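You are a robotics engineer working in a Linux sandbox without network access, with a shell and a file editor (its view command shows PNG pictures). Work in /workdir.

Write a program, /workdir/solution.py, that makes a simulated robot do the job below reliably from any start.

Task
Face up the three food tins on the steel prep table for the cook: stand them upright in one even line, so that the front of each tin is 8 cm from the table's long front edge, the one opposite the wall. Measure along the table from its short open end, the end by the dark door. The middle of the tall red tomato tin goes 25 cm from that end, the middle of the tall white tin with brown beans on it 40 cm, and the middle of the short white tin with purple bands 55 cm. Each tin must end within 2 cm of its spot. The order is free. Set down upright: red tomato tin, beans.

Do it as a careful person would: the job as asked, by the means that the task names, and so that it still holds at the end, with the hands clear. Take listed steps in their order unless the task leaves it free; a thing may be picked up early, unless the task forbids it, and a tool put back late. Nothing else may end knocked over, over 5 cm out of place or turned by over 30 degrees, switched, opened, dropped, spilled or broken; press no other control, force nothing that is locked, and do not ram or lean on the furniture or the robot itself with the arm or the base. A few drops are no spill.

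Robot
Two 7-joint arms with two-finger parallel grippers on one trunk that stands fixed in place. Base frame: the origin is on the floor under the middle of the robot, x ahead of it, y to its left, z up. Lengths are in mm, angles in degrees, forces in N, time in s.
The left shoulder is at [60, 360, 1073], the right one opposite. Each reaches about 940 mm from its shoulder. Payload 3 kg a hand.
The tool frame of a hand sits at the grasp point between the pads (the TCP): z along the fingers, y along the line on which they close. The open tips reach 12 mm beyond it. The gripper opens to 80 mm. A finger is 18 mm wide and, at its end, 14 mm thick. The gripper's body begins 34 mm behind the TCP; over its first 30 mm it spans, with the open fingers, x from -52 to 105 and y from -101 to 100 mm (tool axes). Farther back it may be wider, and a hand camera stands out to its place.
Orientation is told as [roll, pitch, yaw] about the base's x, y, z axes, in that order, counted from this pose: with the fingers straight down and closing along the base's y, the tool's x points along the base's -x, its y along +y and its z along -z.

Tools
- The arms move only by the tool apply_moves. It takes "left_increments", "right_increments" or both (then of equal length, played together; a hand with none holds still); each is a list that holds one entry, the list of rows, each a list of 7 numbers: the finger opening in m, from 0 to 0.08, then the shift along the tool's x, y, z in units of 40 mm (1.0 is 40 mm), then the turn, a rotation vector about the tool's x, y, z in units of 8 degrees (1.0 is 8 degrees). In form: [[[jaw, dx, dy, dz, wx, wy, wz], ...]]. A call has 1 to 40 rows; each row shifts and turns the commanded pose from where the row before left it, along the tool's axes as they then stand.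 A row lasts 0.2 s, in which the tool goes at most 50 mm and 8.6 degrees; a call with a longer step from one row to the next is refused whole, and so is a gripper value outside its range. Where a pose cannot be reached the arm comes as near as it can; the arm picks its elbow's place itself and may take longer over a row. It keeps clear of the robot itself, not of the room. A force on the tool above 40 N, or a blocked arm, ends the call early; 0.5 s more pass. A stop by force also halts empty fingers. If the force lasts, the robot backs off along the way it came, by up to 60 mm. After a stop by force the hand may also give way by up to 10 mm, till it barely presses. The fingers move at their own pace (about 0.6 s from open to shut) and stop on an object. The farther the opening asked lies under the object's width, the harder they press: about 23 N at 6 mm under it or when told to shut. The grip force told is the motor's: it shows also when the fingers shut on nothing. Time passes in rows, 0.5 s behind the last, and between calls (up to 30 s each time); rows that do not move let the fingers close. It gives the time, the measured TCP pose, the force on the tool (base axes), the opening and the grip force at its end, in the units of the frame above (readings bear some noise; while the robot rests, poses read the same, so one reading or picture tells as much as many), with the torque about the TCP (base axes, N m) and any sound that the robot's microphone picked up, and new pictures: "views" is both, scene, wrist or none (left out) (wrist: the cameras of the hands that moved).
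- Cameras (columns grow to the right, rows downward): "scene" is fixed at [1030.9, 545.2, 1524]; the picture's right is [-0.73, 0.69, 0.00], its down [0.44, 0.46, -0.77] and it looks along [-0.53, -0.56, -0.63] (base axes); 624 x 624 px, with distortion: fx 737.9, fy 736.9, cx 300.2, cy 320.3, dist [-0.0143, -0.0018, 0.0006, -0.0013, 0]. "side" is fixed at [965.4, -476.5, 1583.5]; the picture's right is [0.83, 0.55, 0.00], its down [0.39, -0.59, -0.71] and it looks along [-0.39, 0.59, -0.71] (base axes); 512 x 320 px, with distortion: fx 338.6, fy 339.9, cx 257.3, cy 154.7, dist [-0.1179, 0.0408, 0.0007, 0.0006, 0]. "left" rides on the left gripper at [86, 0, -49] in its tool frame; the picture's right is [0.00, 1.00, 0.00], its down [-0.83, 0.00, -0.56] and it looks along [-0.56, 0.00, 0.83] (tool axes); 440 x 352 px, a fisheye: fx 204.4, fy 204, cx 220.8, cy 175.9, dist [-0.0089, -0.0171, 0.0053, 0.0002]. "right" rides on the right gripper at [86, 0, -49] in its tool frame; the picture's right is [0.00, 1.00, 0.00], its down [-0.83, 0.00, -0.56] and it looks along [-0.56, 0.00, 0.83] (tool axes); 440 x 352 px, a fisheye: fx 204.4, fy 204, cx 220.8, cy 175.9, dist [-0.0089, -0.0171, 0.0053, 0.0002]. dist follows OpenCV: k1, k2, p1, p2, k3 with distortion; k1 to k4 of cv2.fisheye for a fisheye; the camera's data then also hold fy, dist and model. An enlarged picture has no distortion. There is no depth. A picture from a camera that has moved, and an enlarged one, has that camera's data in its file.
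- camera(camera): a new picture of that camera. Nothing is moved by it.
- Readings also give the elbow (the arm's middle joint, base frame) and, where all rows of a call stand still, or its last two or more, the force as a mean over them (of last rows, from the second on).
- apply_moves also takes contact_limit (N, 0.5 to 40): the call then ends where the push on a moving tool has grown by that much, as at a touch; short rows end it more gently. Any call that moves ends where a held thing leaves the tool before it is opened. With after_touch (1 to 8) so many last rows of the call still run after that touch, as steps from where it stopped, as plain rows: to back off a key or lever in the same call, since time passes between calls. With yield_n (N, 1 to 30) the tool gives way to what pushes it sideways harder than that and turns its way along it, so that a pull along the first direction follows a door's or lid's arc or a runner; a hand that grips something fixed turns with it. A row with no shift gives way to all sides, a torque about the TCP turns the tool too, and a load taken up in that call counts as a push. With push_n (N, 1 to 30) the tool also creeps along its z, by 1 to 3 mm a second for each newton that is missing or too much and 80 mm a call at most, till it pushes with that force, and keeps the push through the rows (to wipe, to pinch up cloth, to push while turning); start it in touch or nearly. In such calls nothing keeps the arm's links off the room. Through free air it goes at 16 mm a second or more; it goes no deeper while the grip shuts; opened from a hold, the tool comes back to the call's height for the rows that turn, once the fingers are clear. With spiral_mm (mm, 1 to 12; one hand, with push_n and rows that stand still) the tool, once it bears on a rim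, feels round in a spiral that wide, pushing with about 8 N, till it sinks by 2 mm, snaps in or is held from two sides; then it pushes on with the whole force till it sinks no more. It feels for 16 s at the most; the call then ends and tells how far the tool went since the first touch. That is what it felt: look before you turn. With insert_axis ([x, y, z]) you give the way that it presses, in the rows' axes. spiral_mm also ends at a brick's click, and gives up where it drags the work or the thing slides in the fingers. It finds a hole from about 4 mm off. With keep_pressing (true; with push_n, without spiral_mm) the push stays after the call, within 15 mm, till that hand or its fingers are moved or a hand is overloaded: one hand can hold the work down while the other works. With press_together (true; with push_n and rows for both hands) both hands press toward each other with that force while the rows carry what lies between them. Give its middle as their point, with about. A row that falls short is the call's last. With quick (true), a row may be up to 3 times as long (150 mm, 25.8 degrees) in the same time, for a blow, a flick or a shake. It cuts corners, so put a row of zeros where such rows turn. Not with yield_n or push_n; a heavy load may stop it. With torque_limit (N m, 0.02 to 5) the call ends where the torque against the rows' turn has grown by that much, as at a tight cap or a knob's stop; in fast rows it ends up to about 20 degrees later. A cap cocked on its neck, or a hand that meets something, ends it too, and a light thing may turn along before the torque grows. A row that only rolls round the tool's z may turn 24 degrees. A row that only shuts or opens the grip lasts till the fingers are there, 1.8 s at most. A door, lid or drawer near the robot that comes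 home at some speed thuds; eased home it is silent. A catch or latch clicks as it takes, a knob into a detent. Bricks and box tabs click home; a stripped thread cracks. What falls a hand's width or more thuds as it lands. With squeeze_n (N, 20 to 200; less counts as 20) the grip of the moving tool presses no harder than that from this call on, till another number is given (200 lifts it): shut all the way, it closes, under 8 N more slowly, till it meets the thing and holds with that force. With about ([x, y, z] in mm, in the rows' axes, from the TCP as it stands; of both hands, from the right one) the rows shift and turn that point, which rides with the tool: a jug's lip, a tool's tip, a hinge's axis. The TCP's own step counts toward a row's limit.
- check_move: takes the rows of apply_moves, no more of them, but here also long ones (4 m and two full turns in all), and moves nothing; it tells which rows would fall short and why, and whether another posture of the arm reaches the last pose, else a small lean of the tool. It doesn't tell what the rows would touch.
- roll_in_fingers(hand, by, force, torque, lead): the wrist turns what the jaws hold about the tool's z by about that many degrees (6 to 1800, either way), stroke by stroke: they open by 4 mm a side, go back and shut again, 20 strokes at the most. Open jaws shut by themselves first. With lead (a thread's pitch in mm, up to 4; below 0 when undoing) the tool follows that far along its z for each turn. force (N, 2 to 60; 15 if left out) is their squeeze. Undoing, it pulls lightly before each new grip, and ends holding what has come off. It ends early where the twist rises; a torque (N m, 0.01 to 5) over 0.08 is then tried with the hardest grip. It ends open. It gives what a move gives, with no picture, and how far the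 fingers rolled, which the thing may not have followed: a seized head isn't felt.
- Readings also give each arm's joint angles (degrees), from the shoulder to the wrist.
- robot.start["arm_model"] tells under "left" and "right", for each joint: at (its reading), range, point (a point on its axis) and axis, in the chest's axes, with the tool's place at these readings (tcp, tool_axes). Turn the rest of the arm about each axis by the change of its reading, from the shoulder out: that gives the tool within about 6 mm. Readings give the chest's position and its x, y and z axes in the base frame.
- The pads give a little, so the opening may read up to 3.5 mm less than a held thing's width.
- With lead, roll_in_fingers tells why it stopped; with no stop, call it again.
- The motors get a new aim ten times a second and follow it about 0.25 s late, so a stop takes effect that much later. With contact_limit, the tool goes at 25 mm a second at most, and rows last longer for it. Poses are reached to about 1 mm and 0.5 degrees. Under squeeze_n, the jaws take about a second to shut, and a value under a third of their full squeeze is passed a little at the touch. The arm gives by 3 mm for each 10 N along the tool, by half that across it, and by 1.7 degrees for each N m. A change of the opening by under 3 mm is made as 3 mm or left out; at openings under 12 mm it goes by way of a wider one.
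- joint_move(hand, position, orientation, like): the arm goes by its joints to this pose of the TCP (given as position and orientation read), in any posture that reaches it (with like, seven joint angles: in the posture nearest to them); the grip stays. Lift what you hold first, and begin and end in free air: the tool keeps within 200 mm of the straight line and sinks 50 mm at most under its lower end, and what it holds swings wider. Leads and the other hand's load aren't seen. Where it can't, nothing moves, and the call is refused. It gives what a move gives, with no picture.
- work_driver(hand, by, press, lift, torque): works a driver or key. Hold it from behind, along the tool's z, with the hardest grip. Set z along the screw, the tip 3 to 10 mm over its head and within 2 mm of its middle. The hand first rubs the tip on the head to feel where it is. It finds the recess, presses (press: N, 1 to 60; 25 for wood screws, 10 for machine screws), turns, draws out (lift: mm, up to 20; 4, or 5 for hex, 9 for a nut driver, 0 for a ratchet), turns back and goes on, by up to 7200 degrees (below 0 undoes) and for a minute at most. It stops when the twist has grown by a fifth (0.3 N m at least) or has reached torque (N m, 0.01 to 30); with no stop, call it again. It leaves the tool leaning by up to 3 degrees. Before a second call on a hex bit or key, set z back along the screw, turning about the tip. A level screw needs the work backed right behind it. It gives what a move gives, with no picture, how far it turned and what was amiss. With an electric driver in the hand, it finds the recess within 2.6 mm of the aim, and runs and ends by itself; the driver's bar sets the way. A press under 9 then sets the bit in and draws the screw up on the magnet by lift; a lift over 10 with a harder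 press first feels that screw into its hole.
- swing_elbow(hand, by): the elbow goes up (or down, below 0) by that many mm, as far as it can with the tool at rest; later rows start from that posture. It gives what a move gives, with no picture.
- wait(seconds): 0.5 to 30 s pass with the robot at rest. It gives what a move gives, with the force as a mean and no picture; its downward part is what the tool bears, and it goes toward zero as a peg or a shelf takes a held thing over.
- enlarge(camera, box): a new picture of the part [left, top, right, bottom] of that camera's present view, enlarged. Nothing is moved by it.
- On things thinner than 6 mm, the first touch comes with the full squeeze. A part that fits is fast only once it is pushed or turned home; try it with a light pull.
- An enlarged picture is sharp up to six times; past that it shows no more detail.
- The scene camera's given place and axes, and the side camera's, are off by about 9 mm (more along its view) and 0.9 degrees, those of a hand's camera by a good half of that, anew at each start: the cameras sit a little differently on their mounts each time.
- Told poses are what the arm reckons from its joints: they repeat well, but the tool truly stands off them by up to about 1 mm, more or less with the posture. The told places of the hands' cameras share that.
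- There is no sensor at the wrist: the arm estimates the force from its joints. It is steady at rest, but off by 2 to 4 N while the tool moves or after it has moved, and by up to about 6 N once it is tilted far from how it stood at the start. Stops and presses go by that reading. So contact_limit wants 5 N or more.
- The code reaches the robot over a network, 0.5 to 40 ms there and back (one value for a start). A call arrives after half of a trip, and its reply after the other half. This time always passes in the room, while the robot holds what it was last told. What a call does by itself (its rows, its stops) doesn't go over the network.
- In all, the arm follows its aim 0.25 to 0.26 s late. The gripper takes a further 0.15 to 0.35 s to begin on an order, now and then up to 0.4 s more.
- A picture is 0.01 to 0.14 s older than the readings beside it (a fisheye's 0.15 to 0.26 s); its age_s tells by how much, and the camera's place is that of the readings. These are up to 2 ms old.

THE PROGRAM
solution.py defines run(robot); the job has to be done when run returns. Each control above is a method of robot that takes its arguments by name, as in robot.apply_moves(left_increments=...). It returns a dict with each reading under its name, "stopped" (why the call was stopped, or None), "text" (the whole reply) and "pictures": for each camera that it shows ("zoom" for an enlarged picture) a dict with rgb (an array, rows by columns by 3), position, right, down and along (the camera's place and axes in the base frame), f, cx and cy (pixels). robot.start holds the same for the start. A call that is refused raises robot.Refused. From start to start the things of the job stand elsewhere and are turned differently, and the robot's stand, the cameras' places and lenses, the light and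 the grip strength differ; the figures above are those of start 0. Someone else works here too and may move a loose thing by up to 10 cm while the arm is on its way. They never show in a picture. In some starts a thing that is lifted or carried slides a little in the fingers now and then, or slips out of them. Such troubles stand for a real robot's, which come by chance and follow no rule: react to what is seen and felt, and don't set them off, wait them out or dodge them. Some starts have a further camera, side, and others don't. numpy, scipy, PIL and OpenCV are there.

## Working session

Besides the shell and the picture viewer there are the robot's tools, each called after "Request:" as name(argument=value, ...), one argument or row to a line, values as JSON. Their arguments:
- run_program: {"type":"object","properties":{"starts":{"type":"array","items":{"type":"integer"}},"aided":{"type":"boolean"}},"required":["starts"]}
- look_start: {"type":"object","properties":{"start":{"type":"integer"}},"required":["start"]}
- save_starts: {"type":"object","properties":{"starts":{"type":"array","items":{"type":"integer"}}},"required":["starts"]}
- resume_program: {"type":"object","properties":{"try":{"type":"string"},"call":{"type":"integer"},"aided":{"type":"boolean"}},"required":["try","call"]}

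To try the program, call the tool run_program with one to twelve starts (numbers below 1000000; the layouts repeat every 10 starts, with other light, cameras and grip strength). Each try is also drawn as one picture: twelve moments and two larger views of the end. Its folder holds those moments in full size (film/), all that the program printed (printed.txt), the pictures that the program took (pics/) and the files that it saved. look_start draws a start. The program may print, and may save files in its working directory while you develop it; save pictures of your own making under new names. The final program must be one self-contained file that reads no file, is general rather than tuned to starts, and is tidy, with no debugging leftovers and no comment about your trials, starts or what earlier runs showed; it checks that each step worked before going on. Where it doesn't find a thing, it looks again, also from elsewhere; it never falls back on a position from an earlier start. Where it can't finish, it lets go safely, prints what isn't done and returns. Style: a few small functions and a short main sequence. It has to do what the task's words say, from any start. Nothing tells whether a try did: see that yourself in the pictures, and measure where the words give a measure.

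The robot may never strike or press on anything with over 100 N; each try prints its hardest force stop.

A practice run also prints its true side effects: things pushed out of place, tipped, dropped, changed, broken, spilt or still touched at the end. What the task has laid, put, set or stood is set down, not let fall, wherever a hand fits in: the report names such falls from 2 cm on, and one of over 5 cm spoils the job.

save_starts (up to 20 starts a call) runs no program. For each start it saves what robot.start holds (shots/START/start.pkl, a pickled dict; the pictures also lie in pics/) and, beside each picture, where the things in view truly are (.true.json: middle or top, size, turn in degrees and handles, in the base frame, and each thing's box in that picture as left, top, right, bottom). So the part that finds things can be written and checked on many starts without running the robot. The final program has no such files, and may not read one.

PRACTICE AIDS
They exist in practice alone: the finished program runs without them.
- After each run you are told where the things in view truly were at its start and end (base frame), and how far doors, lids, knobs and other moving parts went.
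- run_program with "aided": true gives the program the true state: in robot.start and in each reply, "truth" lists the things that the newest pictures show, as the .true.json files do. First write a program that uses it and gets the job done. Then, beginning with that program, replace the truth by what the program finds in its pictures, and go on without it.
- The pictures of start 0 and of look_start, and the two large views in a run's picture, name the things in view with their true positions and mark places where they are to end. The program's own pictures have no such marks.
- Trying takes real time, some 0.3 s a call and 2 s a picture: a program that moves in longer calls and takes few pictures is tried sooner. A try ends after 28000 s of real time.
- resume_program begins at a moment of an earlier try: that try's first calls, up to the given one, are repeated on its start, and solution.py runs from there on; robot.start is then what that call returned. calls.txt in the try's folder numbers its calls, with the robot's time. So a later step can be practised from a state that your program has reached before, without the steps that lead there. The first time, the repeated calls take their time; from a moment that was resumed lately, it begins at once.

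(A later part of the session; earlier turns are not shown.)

View /workdir/dev/m.png

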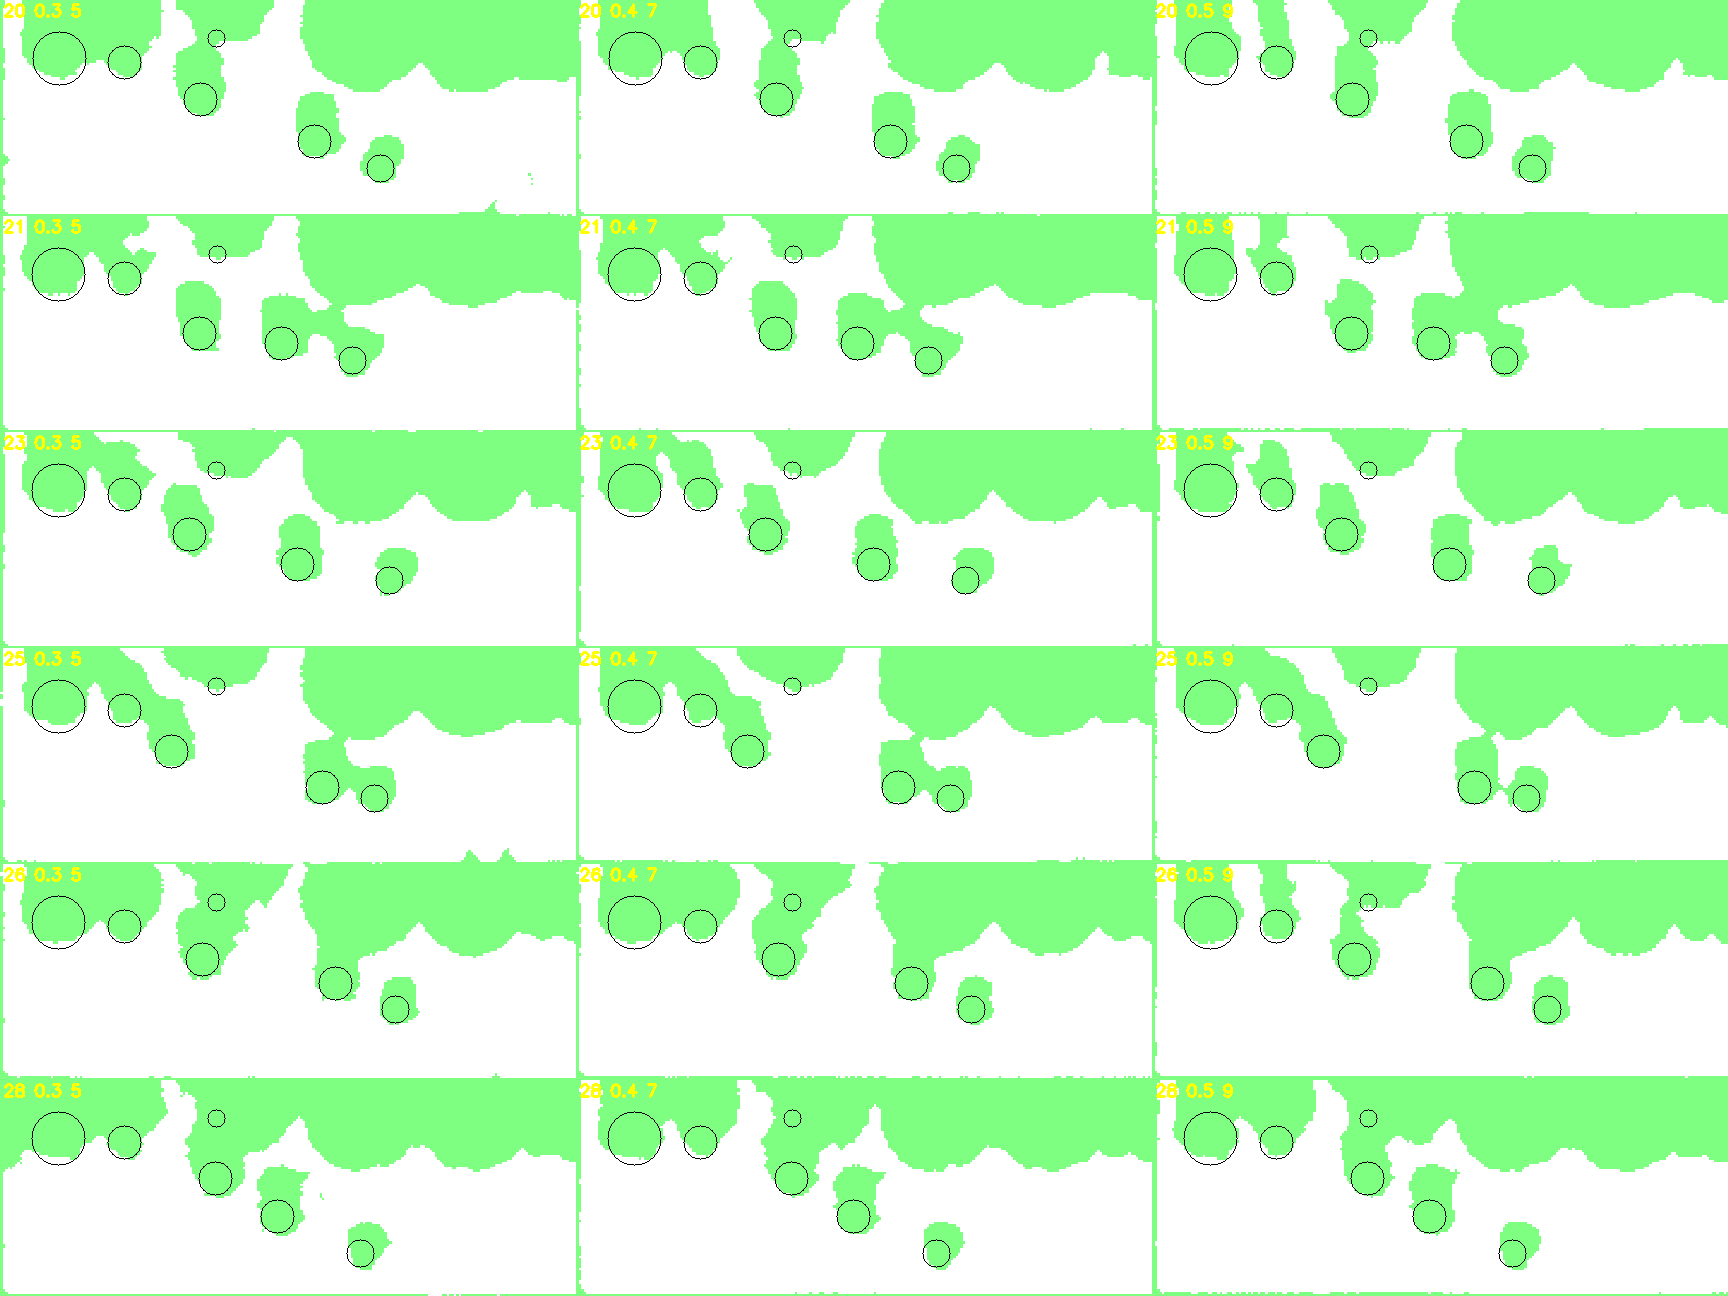

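View /workdir/dev/m2.png

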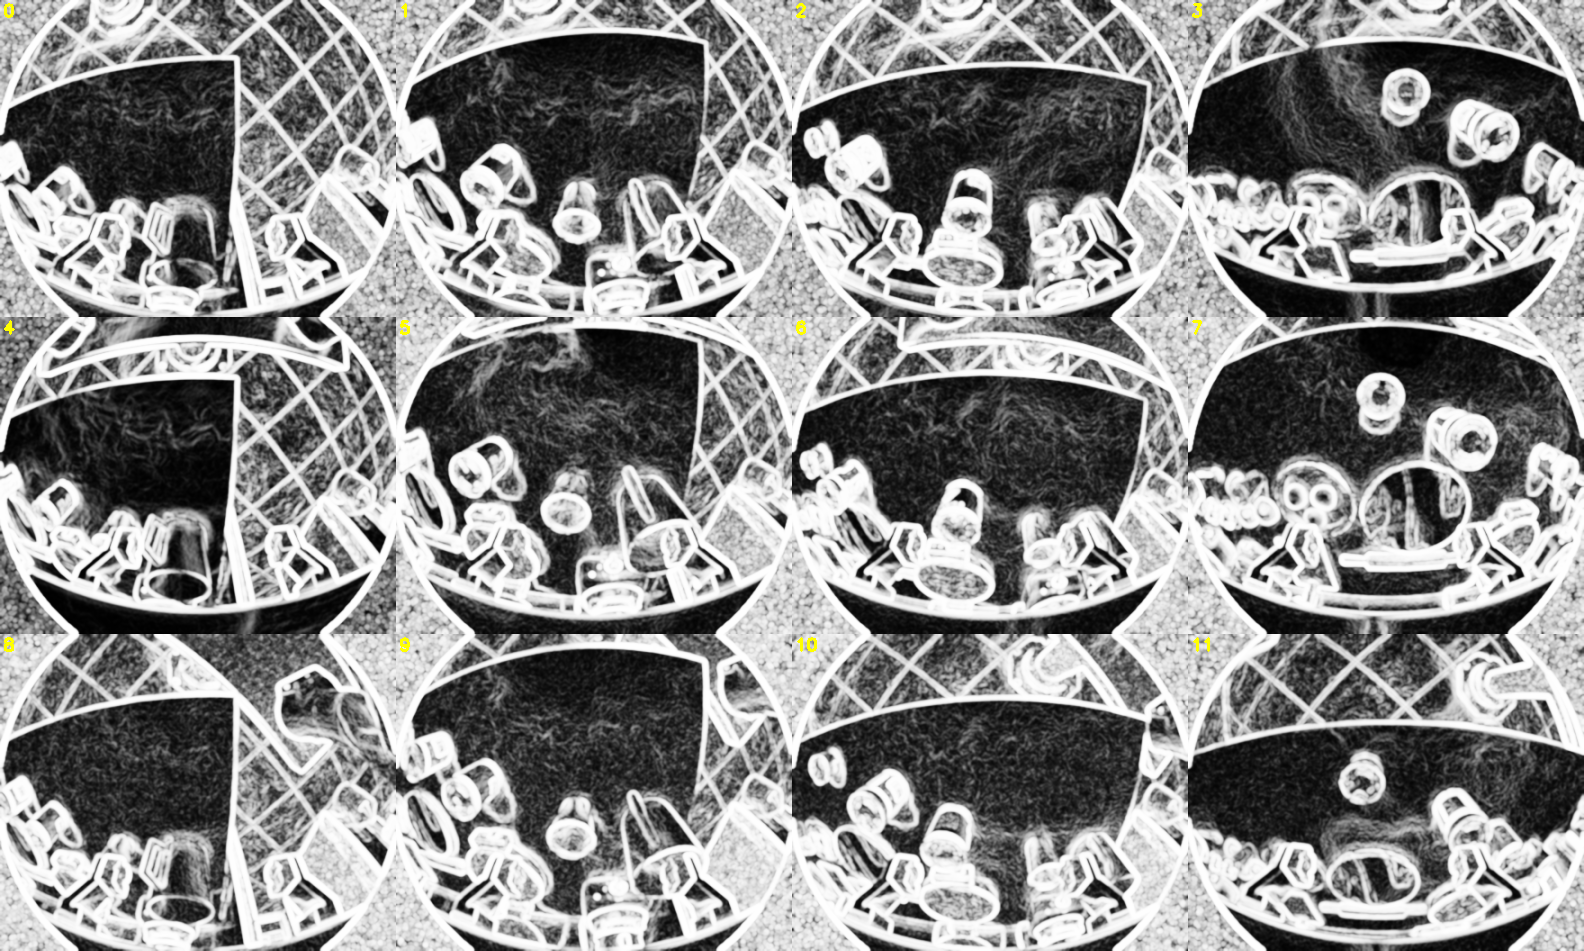

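```bash
cd /workdir/dev && sed -n 1,330p core.py
```

```text
"""Line up three food tins along the front edge of the steel prep table.

The hand cameras find the table's corner, the tins and the things around them. Each tin is
taken from above, carried low over the table and set down by touch. Lengths are in mm and
angles in degrees.
"""
from collections import namedtuple
from itertools import product

import cv2
import numpy as np
from scipy import ndimage
from scipy.spatial.transform import Rotation

# along: the spot's distance from the open end; bands: heights of the label's coloured parts
Tin = namedtuple('Tin', 'name radius height along bands colour')
TINS = (Tin('tomato tin', 37, 108, 250, ((4, 84),), (152, 36, 31)),
        Tin('bean tin', 37, 108, 400, ((4, 13), (95.5, 103.5)), (63, 39, 26)),
        Tin('short tin', 31, 62, 550, ((5, 10), (53.5, 57.5)), (64, 37, 80)))
FRONT_GAP = 80
GOOD_ENOUGH = 9
ATTEMPTS = 20

TABLE_Z, TRAVEL_Z, SURVEY_Z, PARK_Z = 860, 1080, 1130, 1250
HOVER, LIFT = 35, 25
OPEN, SHUT = 0.08, 0.0
CELL = 5

# In the tool frame: the camera's drawn place and its axes (right, down, along), the outline
# of one open finger pad as that camera sees it, and points on the fingers and the body.
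MOUNT = np.array([86., 0, -49])
CAMERA_AXES = np.array([[0, 1, 0], [-0.827, 0, -0.562], [-0.562, 0, 0.827]]).T
PAD = np.array([[9.7, -47.2, 7.9], [6.7, -38.4, 9.9], [4.9, -37.7, 7.4], [2.9, -35.8, 5.5],
                [-0.3, -35.8, 0.1], [-0.7, -37.0, -1.7], [-2.3, -36.7, -4.1],
                [-4.3, -37.3, -8.0], [-2.0, -43.7, -9.3], [4.8, -50.3, -3.1]])
HAND_POINTS = np.array(
    [(x, s * y, z) for x in (-10, 10) for s in (-1, 1) for y, z in ((54, 12), (62, -5), (80, -20))]
    + [(x, y, -34) for x in np.linspace(-52, 105, 6) for y in np.linspace(-101, 101, 7)])


class Trouble(Exception):
    """A step did not work out."""


def norm(x):
    return np.linalg.norm(x, axis=-1)


def square(reach, step, dimensions=2):
    """A regular grid of offsets about the origin."""
    line = np.arange(-reach, reach + step / 2, step)
    return np.stack(np.meshgrid(*[line] * dimensions, indexing='ij'), -1).reshape(-1, dimensions)


def facing(yaw, tilt=0):
    """Tool axes with the fingers down, turned to yaw and leaning outward by tilt."""
    angles = np.stack(np.broadcast_arrays(yaw, 180 - tilt), -1)
    return Rotation.from_euler('ZY', angles, degrees=True).as_matrix()


# ---------------------------------------------------------------- pictures

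def to_pixels(picture, rays):
    """Pixels of rays given in the fisheye's own axes."""
    side = np.hypot(rays[..., 0], rays[..., 1]) + 1e-9
    angle = np.arctan2(side, rays[..., 2])
    scale = angle * np.polyval([*picture['dist'][::-1], 1], angle * angle) / side
    return np.stack([picture['cx'] + picture['f'] * scale * rays[..., 0],
                     picture['cy'] + picture['fy'] * scale * rays[..., 1]], -1)


def sample(image, pixels):
    """The image's values at any array of pixels."""
    flat = pixels.reshape(-1, 2).astype(np.float32)
    block = np.resize(flat, (len(flat) // 1024 + 1, 1024, 2))
    values = cv2.remap(image, block, None, cv2.INTER_LINEAR, borderMode=cv2.BORDER_REPLICATE)
    channels = image.shape[2:]
    return values.reshape(-1, *channels)[:len(flat)].reshape(pixels.shape[:-1] + channels)


def find_mount(pictures):
    """The camera's true place on the hand, from where it sees the dark open finger pads."""
    greys = [cv2.GaussianBlur(p['rgb'].mean(2, dtype=np.float32), (0, 0), 0.8) for p in pictures]
    image = np.log(np.max(greys, 0) + 20)
    sides = np.roll(PAD, -1, 0) - PAD
    outward = np.cross(sides, CAMERA_AXES[:, 2])
    outward *= 0.6 / norm(outward)[:, None]
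    outline = np.array([[PAD + t * sides + s * outward for t in (0.2, 0.5, 0.8)] for s in (1, -1)])
    outline = np.concatenate([outline, outline * [1, -1, 1]], 1).reshape(2, 1, -1, 3)
    mount = MOUNT
    for offsets in (square(12, 1, 3) * [1, 1, 1.5], square(2, 0.5, 3), square(0.6, 0.15, 3)):
        tried = mount + offsets @ CAMERA_AXES.T
        outer, inner = sample(image, to_pixels(pictures[0], (outline - tried[:, None]) @ CAMERA_AXES))
        mount = tried[np.tanh(2 * (outer - inner)).mean(1).argmax()]
    return mount


class View:
    """One picture of a hand's camera: its colours, its edges and where it was taken."""

    def __init__(self, hand, picture):
        self.hand, self.picture = hand, picture
        self.position, self.axes = hand.position, hand.axes
        self.colours = np.log(picture['rgb'].astype(np.float32) + 12)
        smooth = cv2.GaussianBlur(self.colours, (0, 0), 0.7)
        dy, dx = np.gradient(smooth, axis=(0, 1))
        tensor = np.stack([dx * dx - dy * dy, 2 * dx * dy, dx * dx + dy * dy], -1).mean(2)
        tensor = cv2.GaussianBlur(tensor, (0, 0), 1.0)
        self.edges = tensor / (tensor[..., 2:] + 0.02 ** 2)

    @property
    def eye(self):
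        return self.position + self.axes @ self.hand.mount

    def project(self, points):
        """Pixels of points, and whether each is in the picture and not behind the hand."""
        rays = (points - self.eye) @ self.axes
        pixels = to_pixels(self.picture, rays @ CAMERA_AXES)
        share = self.hand.mount[0] / np.maximum(-rays[..., 0], 1e-6)
        y, z = (self.hand.mount[i] + share * rays[..., i] for i in (1, 2))
        hidden = (share < 1) & ((z < -20) | (z < 17) & (abs(abs(y) - 69) < 36))
        height, width = self.colours.shape[:2]
        off = pixels - (width / 2, height / 2)
        return pixels, ~hidden & (norm(off) < width / 2 - 5) & (abs(off[..., 1]) < height / 2 - 3)

    def follows(self, curves):
        """How well the picture's edges run along each group of curves, 1 at best."""
        pixels, seen = self.project(curves)
        dx, dy = np.moveaxis(np.gradient(pixels, axis=-2), -1, 0)
        edges = sample(self.edges, pixels)
        match = (dy * dy - dx * dx) * edges[..., 0] - 2 * dx * dy * edges[..., 1]
        return (seen * match / (dx * dx + dy * dy + 1e-9)).mean((-2, -1))


# ---------------------------------------------------------------- the table

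class Table(namedtuple('Table', 'corner yaw')):
    """The table top: u runs from the open end, v (at yaw) from the front edge inward."""

    @property
    def axes(self):
        sin, cos = np.sin(np.radians(self.yaw)), np.cos(np.radians(self.yaw))
        return np.array([[sin, -cos, 0], [cos, sin, 0], [0, 0, 1]])

    def point(self, u, v, height=0):
        return self.corner + np.stack(np.broadcast_arrays(u, v, height), -1) @ self.axes

    def local(self, points):
        return (points - self.corner) @ self.axes.T

    def spot(self, tin):
        return self.point(tin.along, FRONT_GAP + tin.radius)


def fit_corner(views, guess, us, vs):
    """The best corner at the guess's yaw: grey steel inside both edges, browner floor outside."""
    points = guess.point(us[:, None], vs)
    steps, weights = np.zeros((2, len(us), len(vs))), 1e-9
    for view in views:
        pixels, seen = view.project(points)
        steel = sample(view.colours, pixels) @ [-1, 0, 2]
        weight = ndimage.minimum_filter(seen, 5) / (norm(points - view.eye) / 300) ** 4
        steps += weight * np.tanh([ndimage.gaussian_filter(steel, (1.3, 2), (1, 0)) / 0.06,
                                   ndimage.gaussian_filter(steel, (2, 1.3), (0, 1)) / 0.06])
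        weights = weights + weight
    long, short = (int(length / (us[1] - us[0])) for length in (600, 280))
    end = ndimage.uniform_filter1d(steps[0] / weights, short, 1, mode='constant', origin=-(short // 2))
    front = ndimage.uniform_filter1d(steps[1] / weights, long, 0, mode='constant', origin=-(long // 2))
    i, j = np.unravel_index((front + end).argmax(), front.shape)
    return (front[i, j] + end[i, j]) / 2, Table(points[i, j], guess.yaw)


def fit_table(views, guess, turns, us, vs):
    """The table that fits the views best, or None if its edges don't show clearly."""
    fits = [fit_corner(views, Table(guess.corner, guess.yaw + turn), us, vs) for turn in turns]
    score, table = max(fits, key=lambda fit: fit[0])
    return table if score > 0.65 else None


def locate_table(hands):
    """Look down from high up, from further places if need be, for the table's corner."""
    views, grid = [], np.arange(-700, 700, 8.)
    for x, y in ((520, 250), (380, 300), (620, 400)):
        for hand in hands:
            hand.travel(np.array([x, hand.side * y, PARK_Z]), facing(0, -15))
            views.append(hand.look())
        table = fit_table(views, Table(np.array([550, 100, TABLE_Z]), 0), range(-70, 71, 2), grid, grid)
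        if table:
            return table
    raise Trouble('the table was not found')


def map_clutter(views, table):
    """Heights of what stands on the table: places that lie on an edge in every view of them."""
    u, v, height = np.ogrid[0:1200:CELL, 0:450:CELL, 20:200:CELL]
    points = table.point(u, v, height)
    count, solid = 0, True
    for view in views:
        pixels, seen = view.project(points)
        count = count + seen
        solid = solid & (~seen | (sample(view.edges, pixels)[..., 2] > 0.5))
    return (height * (solid & (count >= 3))).max(2) * 0


# ---------------------------------------------------------------- the tins

SPREAD = np.linspace(-1, 1, 12)


def on_tin(view, bases, radius, angle, height):
    """Points of upright cylinders on the bases, with the angle counted from the camera's side."""
    x, y, _ = (view.eye - bases).T
    angle = angle + np.arctan2(y, x)[:, None, None]
    offsets = np.broadcast_arrays(radius * np.cos(angle), radius * np.sin(angle), height)
    return bases[:, None, None] + np.stack(offsets, -1)


def side_angle(view, tin, bases):
    """Half the angle of the tin's side that the camera sees."""
    distance = norm((view.eye - bases)[:, :2])
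    return np.arccos(tin.radius / np.maximum(distance, tin.radius))[:, None, None]


def shape_match(view, tin, bases):
    """How well the rim, the lid's rings, the label's bands and the two flanks show."""
    halves = 1.44 * SPREAD + [[0], [np.pi]]
    side, label = side_angle(view, tin, bases), tin.radius - 0.7
    rings = tin.radius * np.array([[0.55], [0.55], [0.77], [0.77]])
    parts = ((tin.radius, halves, tin.height),
             (rings, np.tile(halves, (2, 1)), tin.height - 2),
             (label, 0.85 * side * SPREAD, np.reshape(tin.bands, (-1, 1))),
             (label, side * [[-1], [1]], tin.height * (0.5 + 0.4 * SPREAD)))
    return np.array([view.follows(on_tin(view, bases, *part)) for part in parts])


def label_match(view, tin, base):
    """How much of the tin's own colour its bands show against the rest of the label."""
    heights, bases = np.arange(2., tin.height + 1, 2), base[None]
    angles = 0.75 * side_angle(view, tin, bases) * SPREAD
    pixels, _ = view.project(on_tin(view, bases, tin.radius - 0.7, angles, heights[:, None])[0])
    hue = np.log(np.add(tin.colour, 12))
    hue -= hue.mean()
    tint = sample(view.colours, pixels).mean(1) @ hue / (hue @ hue)
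    banded = np.any([(heights > low - 5) & (heights < high + 5) for low, high in tin.bands], 0)
    return 2 * (tint[banded] - np.median(tint[~banded])).sum() / np.diff(tin.bands).sum()


def find_tin(view, tin, near, reach):
    """The score and the base of the tin if the view shows it within reach of a place."""
    bases = [*near[:2], TABLE_Z] + square(reach, 3.5) @ np.eye(2, 3)
    scores = shape_match(view, tin, bases).mean(0).reshape(round(len(bases) ** 0.5), -1)
    peaks = np.where(scores == ndimage.maximum_filter(scores, 7), scores, 0).ravel()
    found = []
    for base in bases[np.argsort(-peaks)[:6]]:
        for step in (1.2, 0.3):
            tried = base + square(3 * step, step) @ np.eye(2, 3)
            match = shape_match(view, tin, tried)
            best = match.mean(0).argmax()
            base, rim, shape = tried[best], match[0, best], match[:, best].mean()
        label = label_match(view, tin, base)
        if rim > 0.5 and shape > 0.5 and label > 0.15:
            found.append((shape + 0.3 * min(label, 0.4), base))
    return max(found, key=lambda find: find[0], default=None)


def held_base(view, tin, expected):
    """Where the base of the held tin truly is."""
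    bases = expected + square(15, 2.5, 3) * [0.8, 0.4, 1] - [0, 0, 12.5]
    return bases[shape_match(view, tin, bases).mean(0).argmax()]


class Scene:
    """What is known of the table and of the things on it."""

    def __init__(self, hands):
        self.hands, self.places, self.surveys = hands, {}, 0
        self.table = self.clutter = None

    def view_from(self, u, v, table):
        position = table.point(u, v, SURVEY_Z - TABLE_Z)
        hand = min(self.hands, key=lambda hand: norm(position - hand.shoulder))
        out = position - hand.shoulder
        hand.travel(hand.shoulder + out * min(1, 690 / norm(out)), facing(table.yaw, -10))
        return hand.look()

    def survey(self):
        """Look along the table from a zigzag of places, which differs from one time to the next."""
        table = self.table or locate_table(self.hands)
        shift, self.surveys = 50 * (self.surveys % 3), self.surveys + 1
        views = [self.view_from(60 + shift + 150 * i, 110 + 100 * (i % 2), table) for i in range(7)]
        above = [view for view in views if table.local(view.eye)[1] > 0]
        self.table = self.table or fit_table(above, table, np.arange(-4, 4.1, 0.25),
                                             np.arange(-70, 670, 2.), np.arange(-70, 350, 2.))
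        if not self.table:
            raise Trouble("the table's edges did not show clearly")
        self.places, self.clutter = {}, map_clutter(views, self.table)
        for tin in TINS:
            found = [find for view in views if (find := find_tin(view, tin, view.position, 250))]
            if found:
                self.places[tin] = max(found, key=lambda find: find[0])[1]
                self.clutter[self.footprint(tin, 12)] = 0

    def footprint(self, tin, margin=0):
        cells = CELL * np.moveaxis(np.indices(self.clutter.shape), 0, -1)
        return norm(cells - self.table.local(self.places[tin])[:2]) < tin.radius + margin

    def track(self, view, tin):
        """Measure the tin anew; where the view doesn't show it, look from around its last place."""
        u, v, _ = self.table.local(self.places[tin])
        found = find_tin(view, tin, self.places[tin], 130)
        if found:
            self.places[tin] = found[1]
            return True
        for du, dv in ((0, -60), (-150, 0), (150, 0)):
            found = find_tin(self.view_from(u + du, v + dv, self.table), tin, self.places[tin], 160)
            if found:
                self.places[tin] = found[1]
                return False
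        del self.places[tin]
        return False

    def notice_moves(self, view, but):
        """Whether the view shows one of the other tins somewhere new."""
        moved = False
        for tin in set(self.places) - {but}:
            found = find_tin(view, tin, self.places[tin], 130)
            if found and norm(found[1] - self.places[tin]) > 20:
                self.places[tin], moved = found[1], True
        return moved
```

```bash
cd /workdir/dev && sed -n 330,700p core.py
```

```text
    def misplaced(self):
        return [tin for tin in TINS if tin not in self.places
                or norm(self.places[tin] - self.table.spot(tin)) > GOOD_ENOUGH]

    def clearance(self, but):
        """A function that gives the distance from points to all things but one tin."""
        heights = self.clutter
        for tin in set(self.places) - {but}:
            heights = np.maximum(heights, tin.height * self.footprint(tin))
        room = ndimage.distance_transform_edt(heights[..., None] <= np.arange(0, 240, CELL), CELL)

        def distance(points):
            cells = np.moveaxis(self.table.local(points) / CELL, -1, 0)
            return ndimage.map_coordinates(room, cells, order=1, mode='nearest')
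        return distance


# ---------------------------------------------------------------- the arms

class Hand:
    """One arm with its gripper and its camera."""

    def __init__(self, robot, name, side):
        self.robot, self.name, self.side = robot, name, side
        self.shoulder = np.array([60, 360 * side, 1073])
        self.home = np.array([300, 480 * side, PARK_Z])
        self.jaw, self.other = OPEN, None
        self.mount, self.pictures = MOUNT, [robot.start['pictures'][name]]
        self.read(robot.start)

    def read(self, reply):
        turn = Rotation.from_euler('xyz', reply[self.name + '_orientation'], degrees=True)
        self.axes = turn.as_matrix() @ facing(0)
        self.position = np.array(reply[self.name + '_position'])
        self.opening = reply[self.name + '_opening']

    def step(self, position, axes=None, speed=200, **options):
        """Go in a straight line; return why the robot stopped early, if it did."""
        shift = position - self.position
        turn = Rotation.from_matrix(self.axes.T @ (self.axes if axes is None else axes)).as_rotvec()
        count = int(min(40, max(norm(shift) / (0.2 * speed), np.degrees(norm(turn)) / 8) + 1))
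        rows = []
        for i in range(count):
            now = self.axes @ Rotation.from_rotvec(turn * i / count).as_matrix()
            rows.append([self.jaw, *(shift @ now / count / 40).tolist(),
                         *(np.degrees(turn) / count / 8).tolist()])
        reply = self.robot.apply_moves(**{self.name + '_increments': [rows]}, **options)
        self.read(reply)
        return reply['stopped']

    def move(self, position, axes=None, **options):
        """Go in a straight line and make sure of getting there."""
        stopped = self.step(position, axes, **options)
        if stopped or norm(position - self.position) > 8:
            raise Trouble(stopped or f'the {self.name} hand fell short')

    def rise(self, height=TRAVEL_Z):
        if self.position[2] < height - 10:
            self.move(np.array([*self.position[:2], height]), speed=125)

    def park(self):
        if norm(self.position - self.home) > 20:
            self.rise()
            self.move(self.home, facing(0))

    def travel(self, position, axes):
        """Go over the things on the table, with the other hand out of the way."""
        self.other.park()
        self.rise()
        self.move(position, axes)

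    def grip(self, jaw):
        self.jaw = jaw
        self.step(self.position)

    def look(self):
        self.read(self.robot.wait(seconds=0.5))
        picture = self.robot.camera(camera=self.name)['pictures'][self.name]
        if self.jaw == OPEN and self.opening > 79:
            self.pictures.append(picture)
            self.mount = find_mount(self.pictures)
        return View(self, picture)

    def reaches(self, positions, axes):
        """Whether the wrist stays within the arm's length at these poses."""
        fingers = axes[..., 2]
        flange = positions - 207 * fingers - self.shoulder
        along = (flange * fingers).sum(-1)
        across = np.sqrt(norm(flange) ** 2 - along ** 2)
        return np.hypot(along, across - 88) < 700

    def heading(self, place):
        return np.degrees(np.arctan2(*(place - self.shoulder)[1::-1]))


# ---------------------------------------------------------------- planning

Plan = namedtuple('Plan', 'cost hand tilt hold first_yaw last_yaw goal')


def crowding(distances):
    """A cost that grows as the nearest thing comes closer than 25 mm."""
    squeeze = np.maximum(25 - distances, 0) ** 2 / 10
    return squeeze.max(-1) + squeeze.mean(-1)


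def pose_cost(hand, positions, axes, distance):
    points = positions[..., None, :] + HAND_POINTS @ np.swapaxes(axes, -1, -2)
    return np.where(hand.reaches(positions, axes), crowding(distance(points)), np.inf)


def plan_grasp(hand, tin, tilt, start, goal, distance):
    """The hand's best turn at the start and at the goal for one lean."""
    lean = np.radians(tilt)
    hold = np.array([0, 0, tin.height + 3 - (30 - tin.radius * np.sin(lean)) / np.cos(lean)])
    turns, cost, yaws = np.arange(-90, 91, 7.5), 0.7 * tilt, []
    for place in (start, goal):
        axes = facing(hand.heading(place) + turns, tilt)
        costs = pose_cost(hand, place + hold, axes, distance) + 0.05 * abs(turns)
        costs[~hand.reaches(np.array([*place[:2], TRAVEL_Z]), axes)] = np.inf
        cost += costs.min() + norm(place - hand.shoulder) / 100
        yaws.append(hand.heading(place) + turns[costs.argmin()])
    return Plan(cost, hand, tilt, hold, *yaws, goal)


def plan_route(scene, tin, plan, distance):
    """Poses of the held tin's base, by way of the lane along the table that has the most room."""
    start, routes = scene.places[tin], []
    first, last = scene.table.local(start)[0], scene.table.local(plan.goal)[0]
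    around = tin.radius * facing(np.arange(0, 360, 15))[:, :, 0]
    for lane, a, b in product(range(55, 260, 10), (0, 0.2, 0.4), (0.6, 0.8, 1)):
        vias = scene.table.point(first + np.array([a, b]) * (last - first), lane)
        corners = np.array([start, *vias, plan.goal])
        marks = np.cumsum([0, *norm(np.diff(corners, axis=0))]) + 1e-3 * np.arange(4)
        shares = np.linspace(0, 1, 40)
        bases = np.stack([np.interp(shares * marks[-1], marks, x) for x in corners.T], -1) + [0, 0, LIFT]
        axes = facing(plan.first_yaw + shares * (plan.last_yaw - plan.first_yaw), plan.tilt)
        costs = pose_cost(plan.hand, bases + plan.hold, axes, distance)
        costs += 2 * crowding(distance(bases[:, None] + around))
        routes.append((costs.max() + 3 * costs.mean() + marks[-1] / 20, corners, marks))
    _, corners, marks = min(routes, key=lambda route: route[0])
    stops = np.concatenate([np.linspace(a, b, int((b - a) / 110) + 2)[1:]
                            for a, b in zip(marks, marks[1:]) if b - a > 1] or [marks[-1:]])
    bases = np.stack([np.interp(stops, marks, x) for x in corners.T], -1) + [0, 0, LIFT]
    return zip(bases, facing(np.interp(stops, marks[[0, -1]], [plan.first_yaw, plan.last_yaw]), plan.tilt))


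def way_stations(scene, tin):
    """Places off the other tins' spots where a tin can wait, the nearest to its own spot first."""
    table = scene.table
    places = [table.point(u, v) for u in range(175, 800, 50) for v in (100, 160, 220)]
    taken = np.array([scene.places[tin]] + [table.spot(other) for other in TINS])
    return sorted((place for place in places if norm(taken - place).min() > 100),
                  key=lambda place: norm(place - table.spot(tin)))


def choose_move(scene):
    """The next tin and its plan: to its spot if one can get there, else to a way station."""
    tins = [tin for tin in scene.misplaced() if tin in scene.places]
    options = [(tin, scene.table.spot(tin)) for tin in tins]
    options += [(tin, place) for tin in tins for place in way_stations(scene, tin)]
    distances = {}
    for tin, goal in options:
        distance = distances[tin] = distances.get(tin) or scene.clearance(but=tin)
        plan = min((plan_grasp(hand, tin, tilt, scene.places[tin], goal, distance)
                    for hand in scene.hands for tilt in range(0, 31, 5)), key=lambda plan: plan.cost)
        if np.isfinite(plan.cost) and distance(goal + [[0, 0, LIFT]]) > tin.radius + 8:
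            return tin, plan, distance
    raise Trouble('no tin can be moved')


# ---------------------------------------------------------------- handling a tin

def line_up(scene, tin, plan):
    """Hover over the tin until a fresh picture shows it centred between the fingers."""
    hand, planned = plan.hand, scene.places[tin]
    axes = facing(plan.first_yaw, plan.tilt)
    hand.travel(np.array([*planned[:2], TRAVEL_Z]), axes)
    for _ in range(5):
        aim = scene.places[tin]
        hand.move(aim + [0, 0, tin.height + HOVER], axes, contact_limit=10)
        view = hand.look()
        if (not scene.track(view, tin) or norm(scene.places[tin] - planned) > 15
                or scene.notice_moves(view, but=tin)):
            raise Trouble('things are not where they were')
        if aim is not planned and norm(scene.places[tin] - aim) < 1.5:
            return
    raise Trouble('the tin does not keep still')


def check_grip(hand, tin):
    if abs(hand.opening - 2 * tin.radius) > 4:
        raise Trouble('the tin is not in the fingers')


def carry(scene, tin, plan, distance):
    """Carry the tin in short legs, and see after each that it still sits firmly."""
    hand = plan.hand
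    route = [(scene.places[tin] + [0, 0, LIFT], hand.axes), *plan_route(scene, tin, plan, distance)]
    for i, (base, axes) in enumerate(route):
        try:
            hand.move(base + plan.hold, axes, speed=100 if i else 50)
        finally:
            scene.places[tin] = np.array([*hand.position[:2], TABLE_Z])
        check_grip(hand, tin)
        view = hand.look()
        if held_base(view, tin, base)[2] < TABLE_Z + LIFT / 2:
            raise Trouble('the tin slides in the fingers')
        if scene.notice_moves(view, but=tin):
            raise Trouble('another tin has been moved')


def let_go(hand, tin, plan):
    """Lower whatever the hand holds till the table bears it, open, and rise clear of it."""
    if hand.jaw == SHUT:
        floor = np.array([*hand.position[:2], TABLE_Z + plan.hold[2] - 8])
        if hand.opening > 20:
            hand.step(floor, speed=15, contact_limit=6)
        hand.grip(OPEN)
    hand.rise(TABLE_Z + tin.height + HOVER)


def move_tin(scene, tin, plan, distance):
    hand = plan.hand
    line_up(scene, tin, plan)
    try:
        hand.move(scene.places[tin] + plan.hold, contact_limit=8)
        hand.grip(SHUT)
        check_grip(hand, tin)
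        carry(scene, tin, plan, distance)
    finally:
        let_go(hand, tin, plan)
        scene.track(hand.look(), tin)


def all_in_line(scene):
    """Check the finished line in fresh pictures."""
    for tin in TINS:
        if tin in scene.places:
            scene.track(scene.view_from(tin.along + 100, 110, scene.table), tin)
    return not scene.misplaced()


def run(robot):
    left, right = hands = Hand(robot, 'left', 1), Hand(robot, 'right', -1)
    left.other, right.other = right, left
    scene = Scene(hands)
    for hand in hands:
        hand.rise(PARK_Z)
    for _ in range(ATTEMPTS):
        try:
            if len(scene.places) < len(TINS):
                scene.survey()
            if scene.misplaced():
                move_tin(scene, *choose_move(scene))
            if not scene.misplaced() and all_in_line(scene):
                break
        except (Trouble, robot.Refused) as trouble:
            print('Trying again:', trouble)
    for hand in hands:
        hand.park()
    undone = [tin.name for tin in scene.misplaced()]
    print('Not in place: ' + ', '.join(undone) if undone else 'All three tins stand in line.')
```

```bash
cd /workdir/dev && for f in harness.py replay.py t17.py t12.py t13.py t8.py; do echo "=== $f"; cat $f; done; ls /workdir/runs
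```

```text
=== harness.py


# ---- development harness
import pickle, traceback, time
_run = run
class _Spy:
    def __init__(s, r): s.r = r; s.Refused = r.Refused; s.start = r.start; s.log = [('start', {}, r.start, [])]
    def __getattr__(s, n):
        def call(**k):
            out = getattr(s.r, n)(**k)
            s.log.append((n, k, out, [f.name for f in traceback.extract_stack()][-7:-1])); return out
        return call
NOTES = []
_choose = choose_move
def choose_move(scene):
    tin, plan, d = _choose(scene)
    NOTES.append(dict(n=len(SPY.log), table=tuple(scene.table), places={t.name: p for t, p in scene.places.items()}, clutter=scene.clutter, tin=tin.name, plan=(plan.cost, plan.hand.name, plan.tilt, plan.hold, plan.first_yaw, plan.last_yaw, plan.goal), mounts=[h.mount for h in scene.hands]))
    print(tin.name, plan.hand.name, plan.tilt, round(plan.cost))
    return tin, plan, d
def run(robot):
    global SPY
    SPY = _Spy(robot)
    try: _run(SPY)
    finally: pickle.dump((SPY.log, NOTES), open('log.pkl', 'wb'))
=== replay.py
import pickle,numpy as np,cv2,core
from core import *
np.set_printoptions(precision=1,suppress=True,linewidth=190)
TN={'tomato tin':'tomatoes tin','bean tin':'fava beans tin','short tin':'tea milk tin'}
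class FR:
    def __init__(s,start): s.start=start
def views(run):
    log,notes=pickle.load(open(f'/workdir/runs/{run}/log.pkl','rb'))
    H={n:Hand(FR(log[0][2]),n,s) for n,s in (('left',1),('right',-1))};out=[];th={}
    for i,(n,k,r,st) in enumerate(log):
        for o in r.get('truth',[]): th[o['name']]=o
        if 'left_position' in r:
            for h in H.values(): h.read(r)
        if n=='camera':
            h=H[k['camera']];p=r['pictures'][h.name]
            if h.opening>79: h.pictures.append(p)
            v=View(h,p);v.i=i;v.stack=st;v.truth=dict(th);v.opening=h.opening;v.npics=len(h.pictures);out.append(v)
    for h in H.values(): h.mount=find_mount(h.pictures)
    T=None
    if 'front of the prep table' in th:
        t=th['front of the prep table'];a=np.radians(t['yaw']);u=np.array([np.cos(a),np.sin(a),0]);w=np.array([-u[1],u[0],0])
        T=Table(np.array(t['top'])-860*u-125*w,t['yaw']+90)
    return out,T,H,log,notes
=== t17.py
from t15 import *
def free_map(views,table,thr=.3,gap=7,show=None):
    points=table.point(*np.ogrid[0:1200:CELL,0:450:CELL]);free=False
    for view in views:
        pixels,seen=view.project(points)
        plain=(view.edges[...,2]<thr).astype(np.uint8)
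        plain=cv2.erode(plain,cv2.getStructuringElement(cv2.MORPH_ELLIPSE,(gap,gap)))
        plain=(sample(plain,pixels)>0)&seen
        parts,_=ndimage.label(plain)
        sizes=np.bincount(parts[:,:20].ravel());sizes[0]=0
        free=free|(parts==sizes.argmax())
        if show is not None: show.append((view.edges[...,2]*255).astype(np.uint8)[...,None].repeat(3,2))
    return ndimage.binary_dilation(free,iterations=2)
if __name__=='__main__':
  ims=[];lab=[]
  for s in (20,21,23,25,26,28):
    S,T=SV[s];t=time.time()
    for thr,gap in ((.3,5),(.4,7),(.5,9)):
        h=~free_map(S,T,thr,gap)*100;ims.append(draw(h,T,S[-1].truth));lab.append(f'{s} {thr} {gap}')
  print(time.time()-t)
  mont(ims,'m.png',3,1,lab)
  sh=[]
  for s in (20,26,28): q=[];free_map(*SV[s],show=q);sh+=q[:3]+[q[5]]
  mont(sh,'m2.png',4,.9)
=== t12.py
import pickle,numpy as np
from plot import *
rows=pickle.load(open('rows2.pkl','rb'));out=[]
for mode in (1,3):
  ims=[]
  for tin in ('tomato tin','bean tin','short tin'):
    R=[r for r in rows if r['tin']==tin and r['mode']==mode];S=[]
    for r in R:
        r['true']=np.linalg.norm(r['err'])<15;w=r['w']*np.clip(r['st'],0,1)**2;r['label']=(w@r['L'])/w.sum()
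    for sel,c in ((lambda r:not r['true'] and r['near'][0]>40,'k'),(lambda r:not r['true'] and r['near'][0]<=40,'r'),(lambda r:r['true'],'g')):
        Q=[r for r in R if sel(r)];S.append(([r['sc'] for r in Q],[r['label'] for r in Q],c))
    print(mode,tin,len(Q),np.abs([r['err'] for r in Q]).max(0))
    ims.append(scatter(S,(0,.9),(-.4,.9),tin))
  out.append(np.hstack(ims))
cv2.imwrite('m.png',np.vstack(out))
=== t13.py
import pickle,sys,numpy as np
np.set_printoptions(precision=0,suppress=True,linewidth=190)
TN={'tomato tin':'tomatoes tin','bean tin':'fava beans tin','short tin':'tea milk tin'}
for run in sys.argv[1:]:
    log,notes=pickle.load(open(f'/workdir/runs/{run}/log.pkl','rb'));th={}
    for i,(n,k,r,st) in enumerate(log):
        cur=[x for x in notes if x['n']<=i];tgt=TN[cur[-1]['tin']] if cur else None
        for o in r.get('truth',[]):
            if 'centre' in o and o['name'] in th and not o['name'].startswith(('dough','orange','lemon','egg')):
                d=np.array(o['centre'])-th[o['name']]['centre']
                if np.linalg.norm(d)>2.5 and not (o['name']==tgt and ('carry' in st or 'move_tin' in st and 'line_up' not in st)):
                    print(run,i,o['name'],'target' if o['name']==tgt else 'OTHER',d,st[-4:])
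            th[o['name']]=o
        if r.get('stopped') and 'let_go' not in st: print(run,i,st[-4:],r['stopped'][:90])
=== t8.py
from replay import *
from mont import mont
from multiprocessing import Pool
def one(s):
    run=f'006_start{s}'
    V,T,H,log,notes=views(run);out=[];ims=[]
    for v in V:
        if 'carry' not in v.stack: continue
        n=[x for x in notes if x['n']<=v.i][-1];tin=[t for t in TINS if t.name==n['tin']][0]
        o=v.truth[TN[tin.name]];c=np.array(o['centre'])-[0,0,tin.height/2];exp=v.position-n['plan'][3]
        b=held_base(v,tin,exp);m=shape_match(v,tin,np.array([b,c]))
        bad=abs(b[2]-c[2])>6
        out.append(f"{s} {v.i} {tin.name} tilt {n['plan'][2]} true-exp {c-exp} tilt {o['tilt']} est-true {b-c} {(m.T*100).round().astype(int).tolist()} {'BAD' if bad else ''}")
        if bad or c[2]<878: ims.append((f'{s} {v.i}',v.picture['rgb'][...,::-1].copy()))
    return out,ims
if __name__=='__main__':
    cv2.setNumThreads(1)
    with Pool(2) as P: R=P.map(one,range(20,30))
    L=sum([r[0] for r in R],[]);print(len(L));print('\n'.join([l for l in L if 'BAD' in l or '-2' in l.split('true-exp')[1][:22]][:60]))
    I=sum([r[1][:3] for r in R],[])[:16];mont([i[1] for i in I],'m.png',4,1,[i[0] for i in I])
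002_start16
003_start0
003_start2
004_start1
004_start10
004_start12
004_start14
004_start16
004_start3
004_start4
004_start5
004_start6
004_start7
004_start8
004_start9
005_start20
005_start21
006_start20
006_start21
006_start22
006_start23
006_start24
006_start25
006_start26
006_start27
006_start28
006_start29
```

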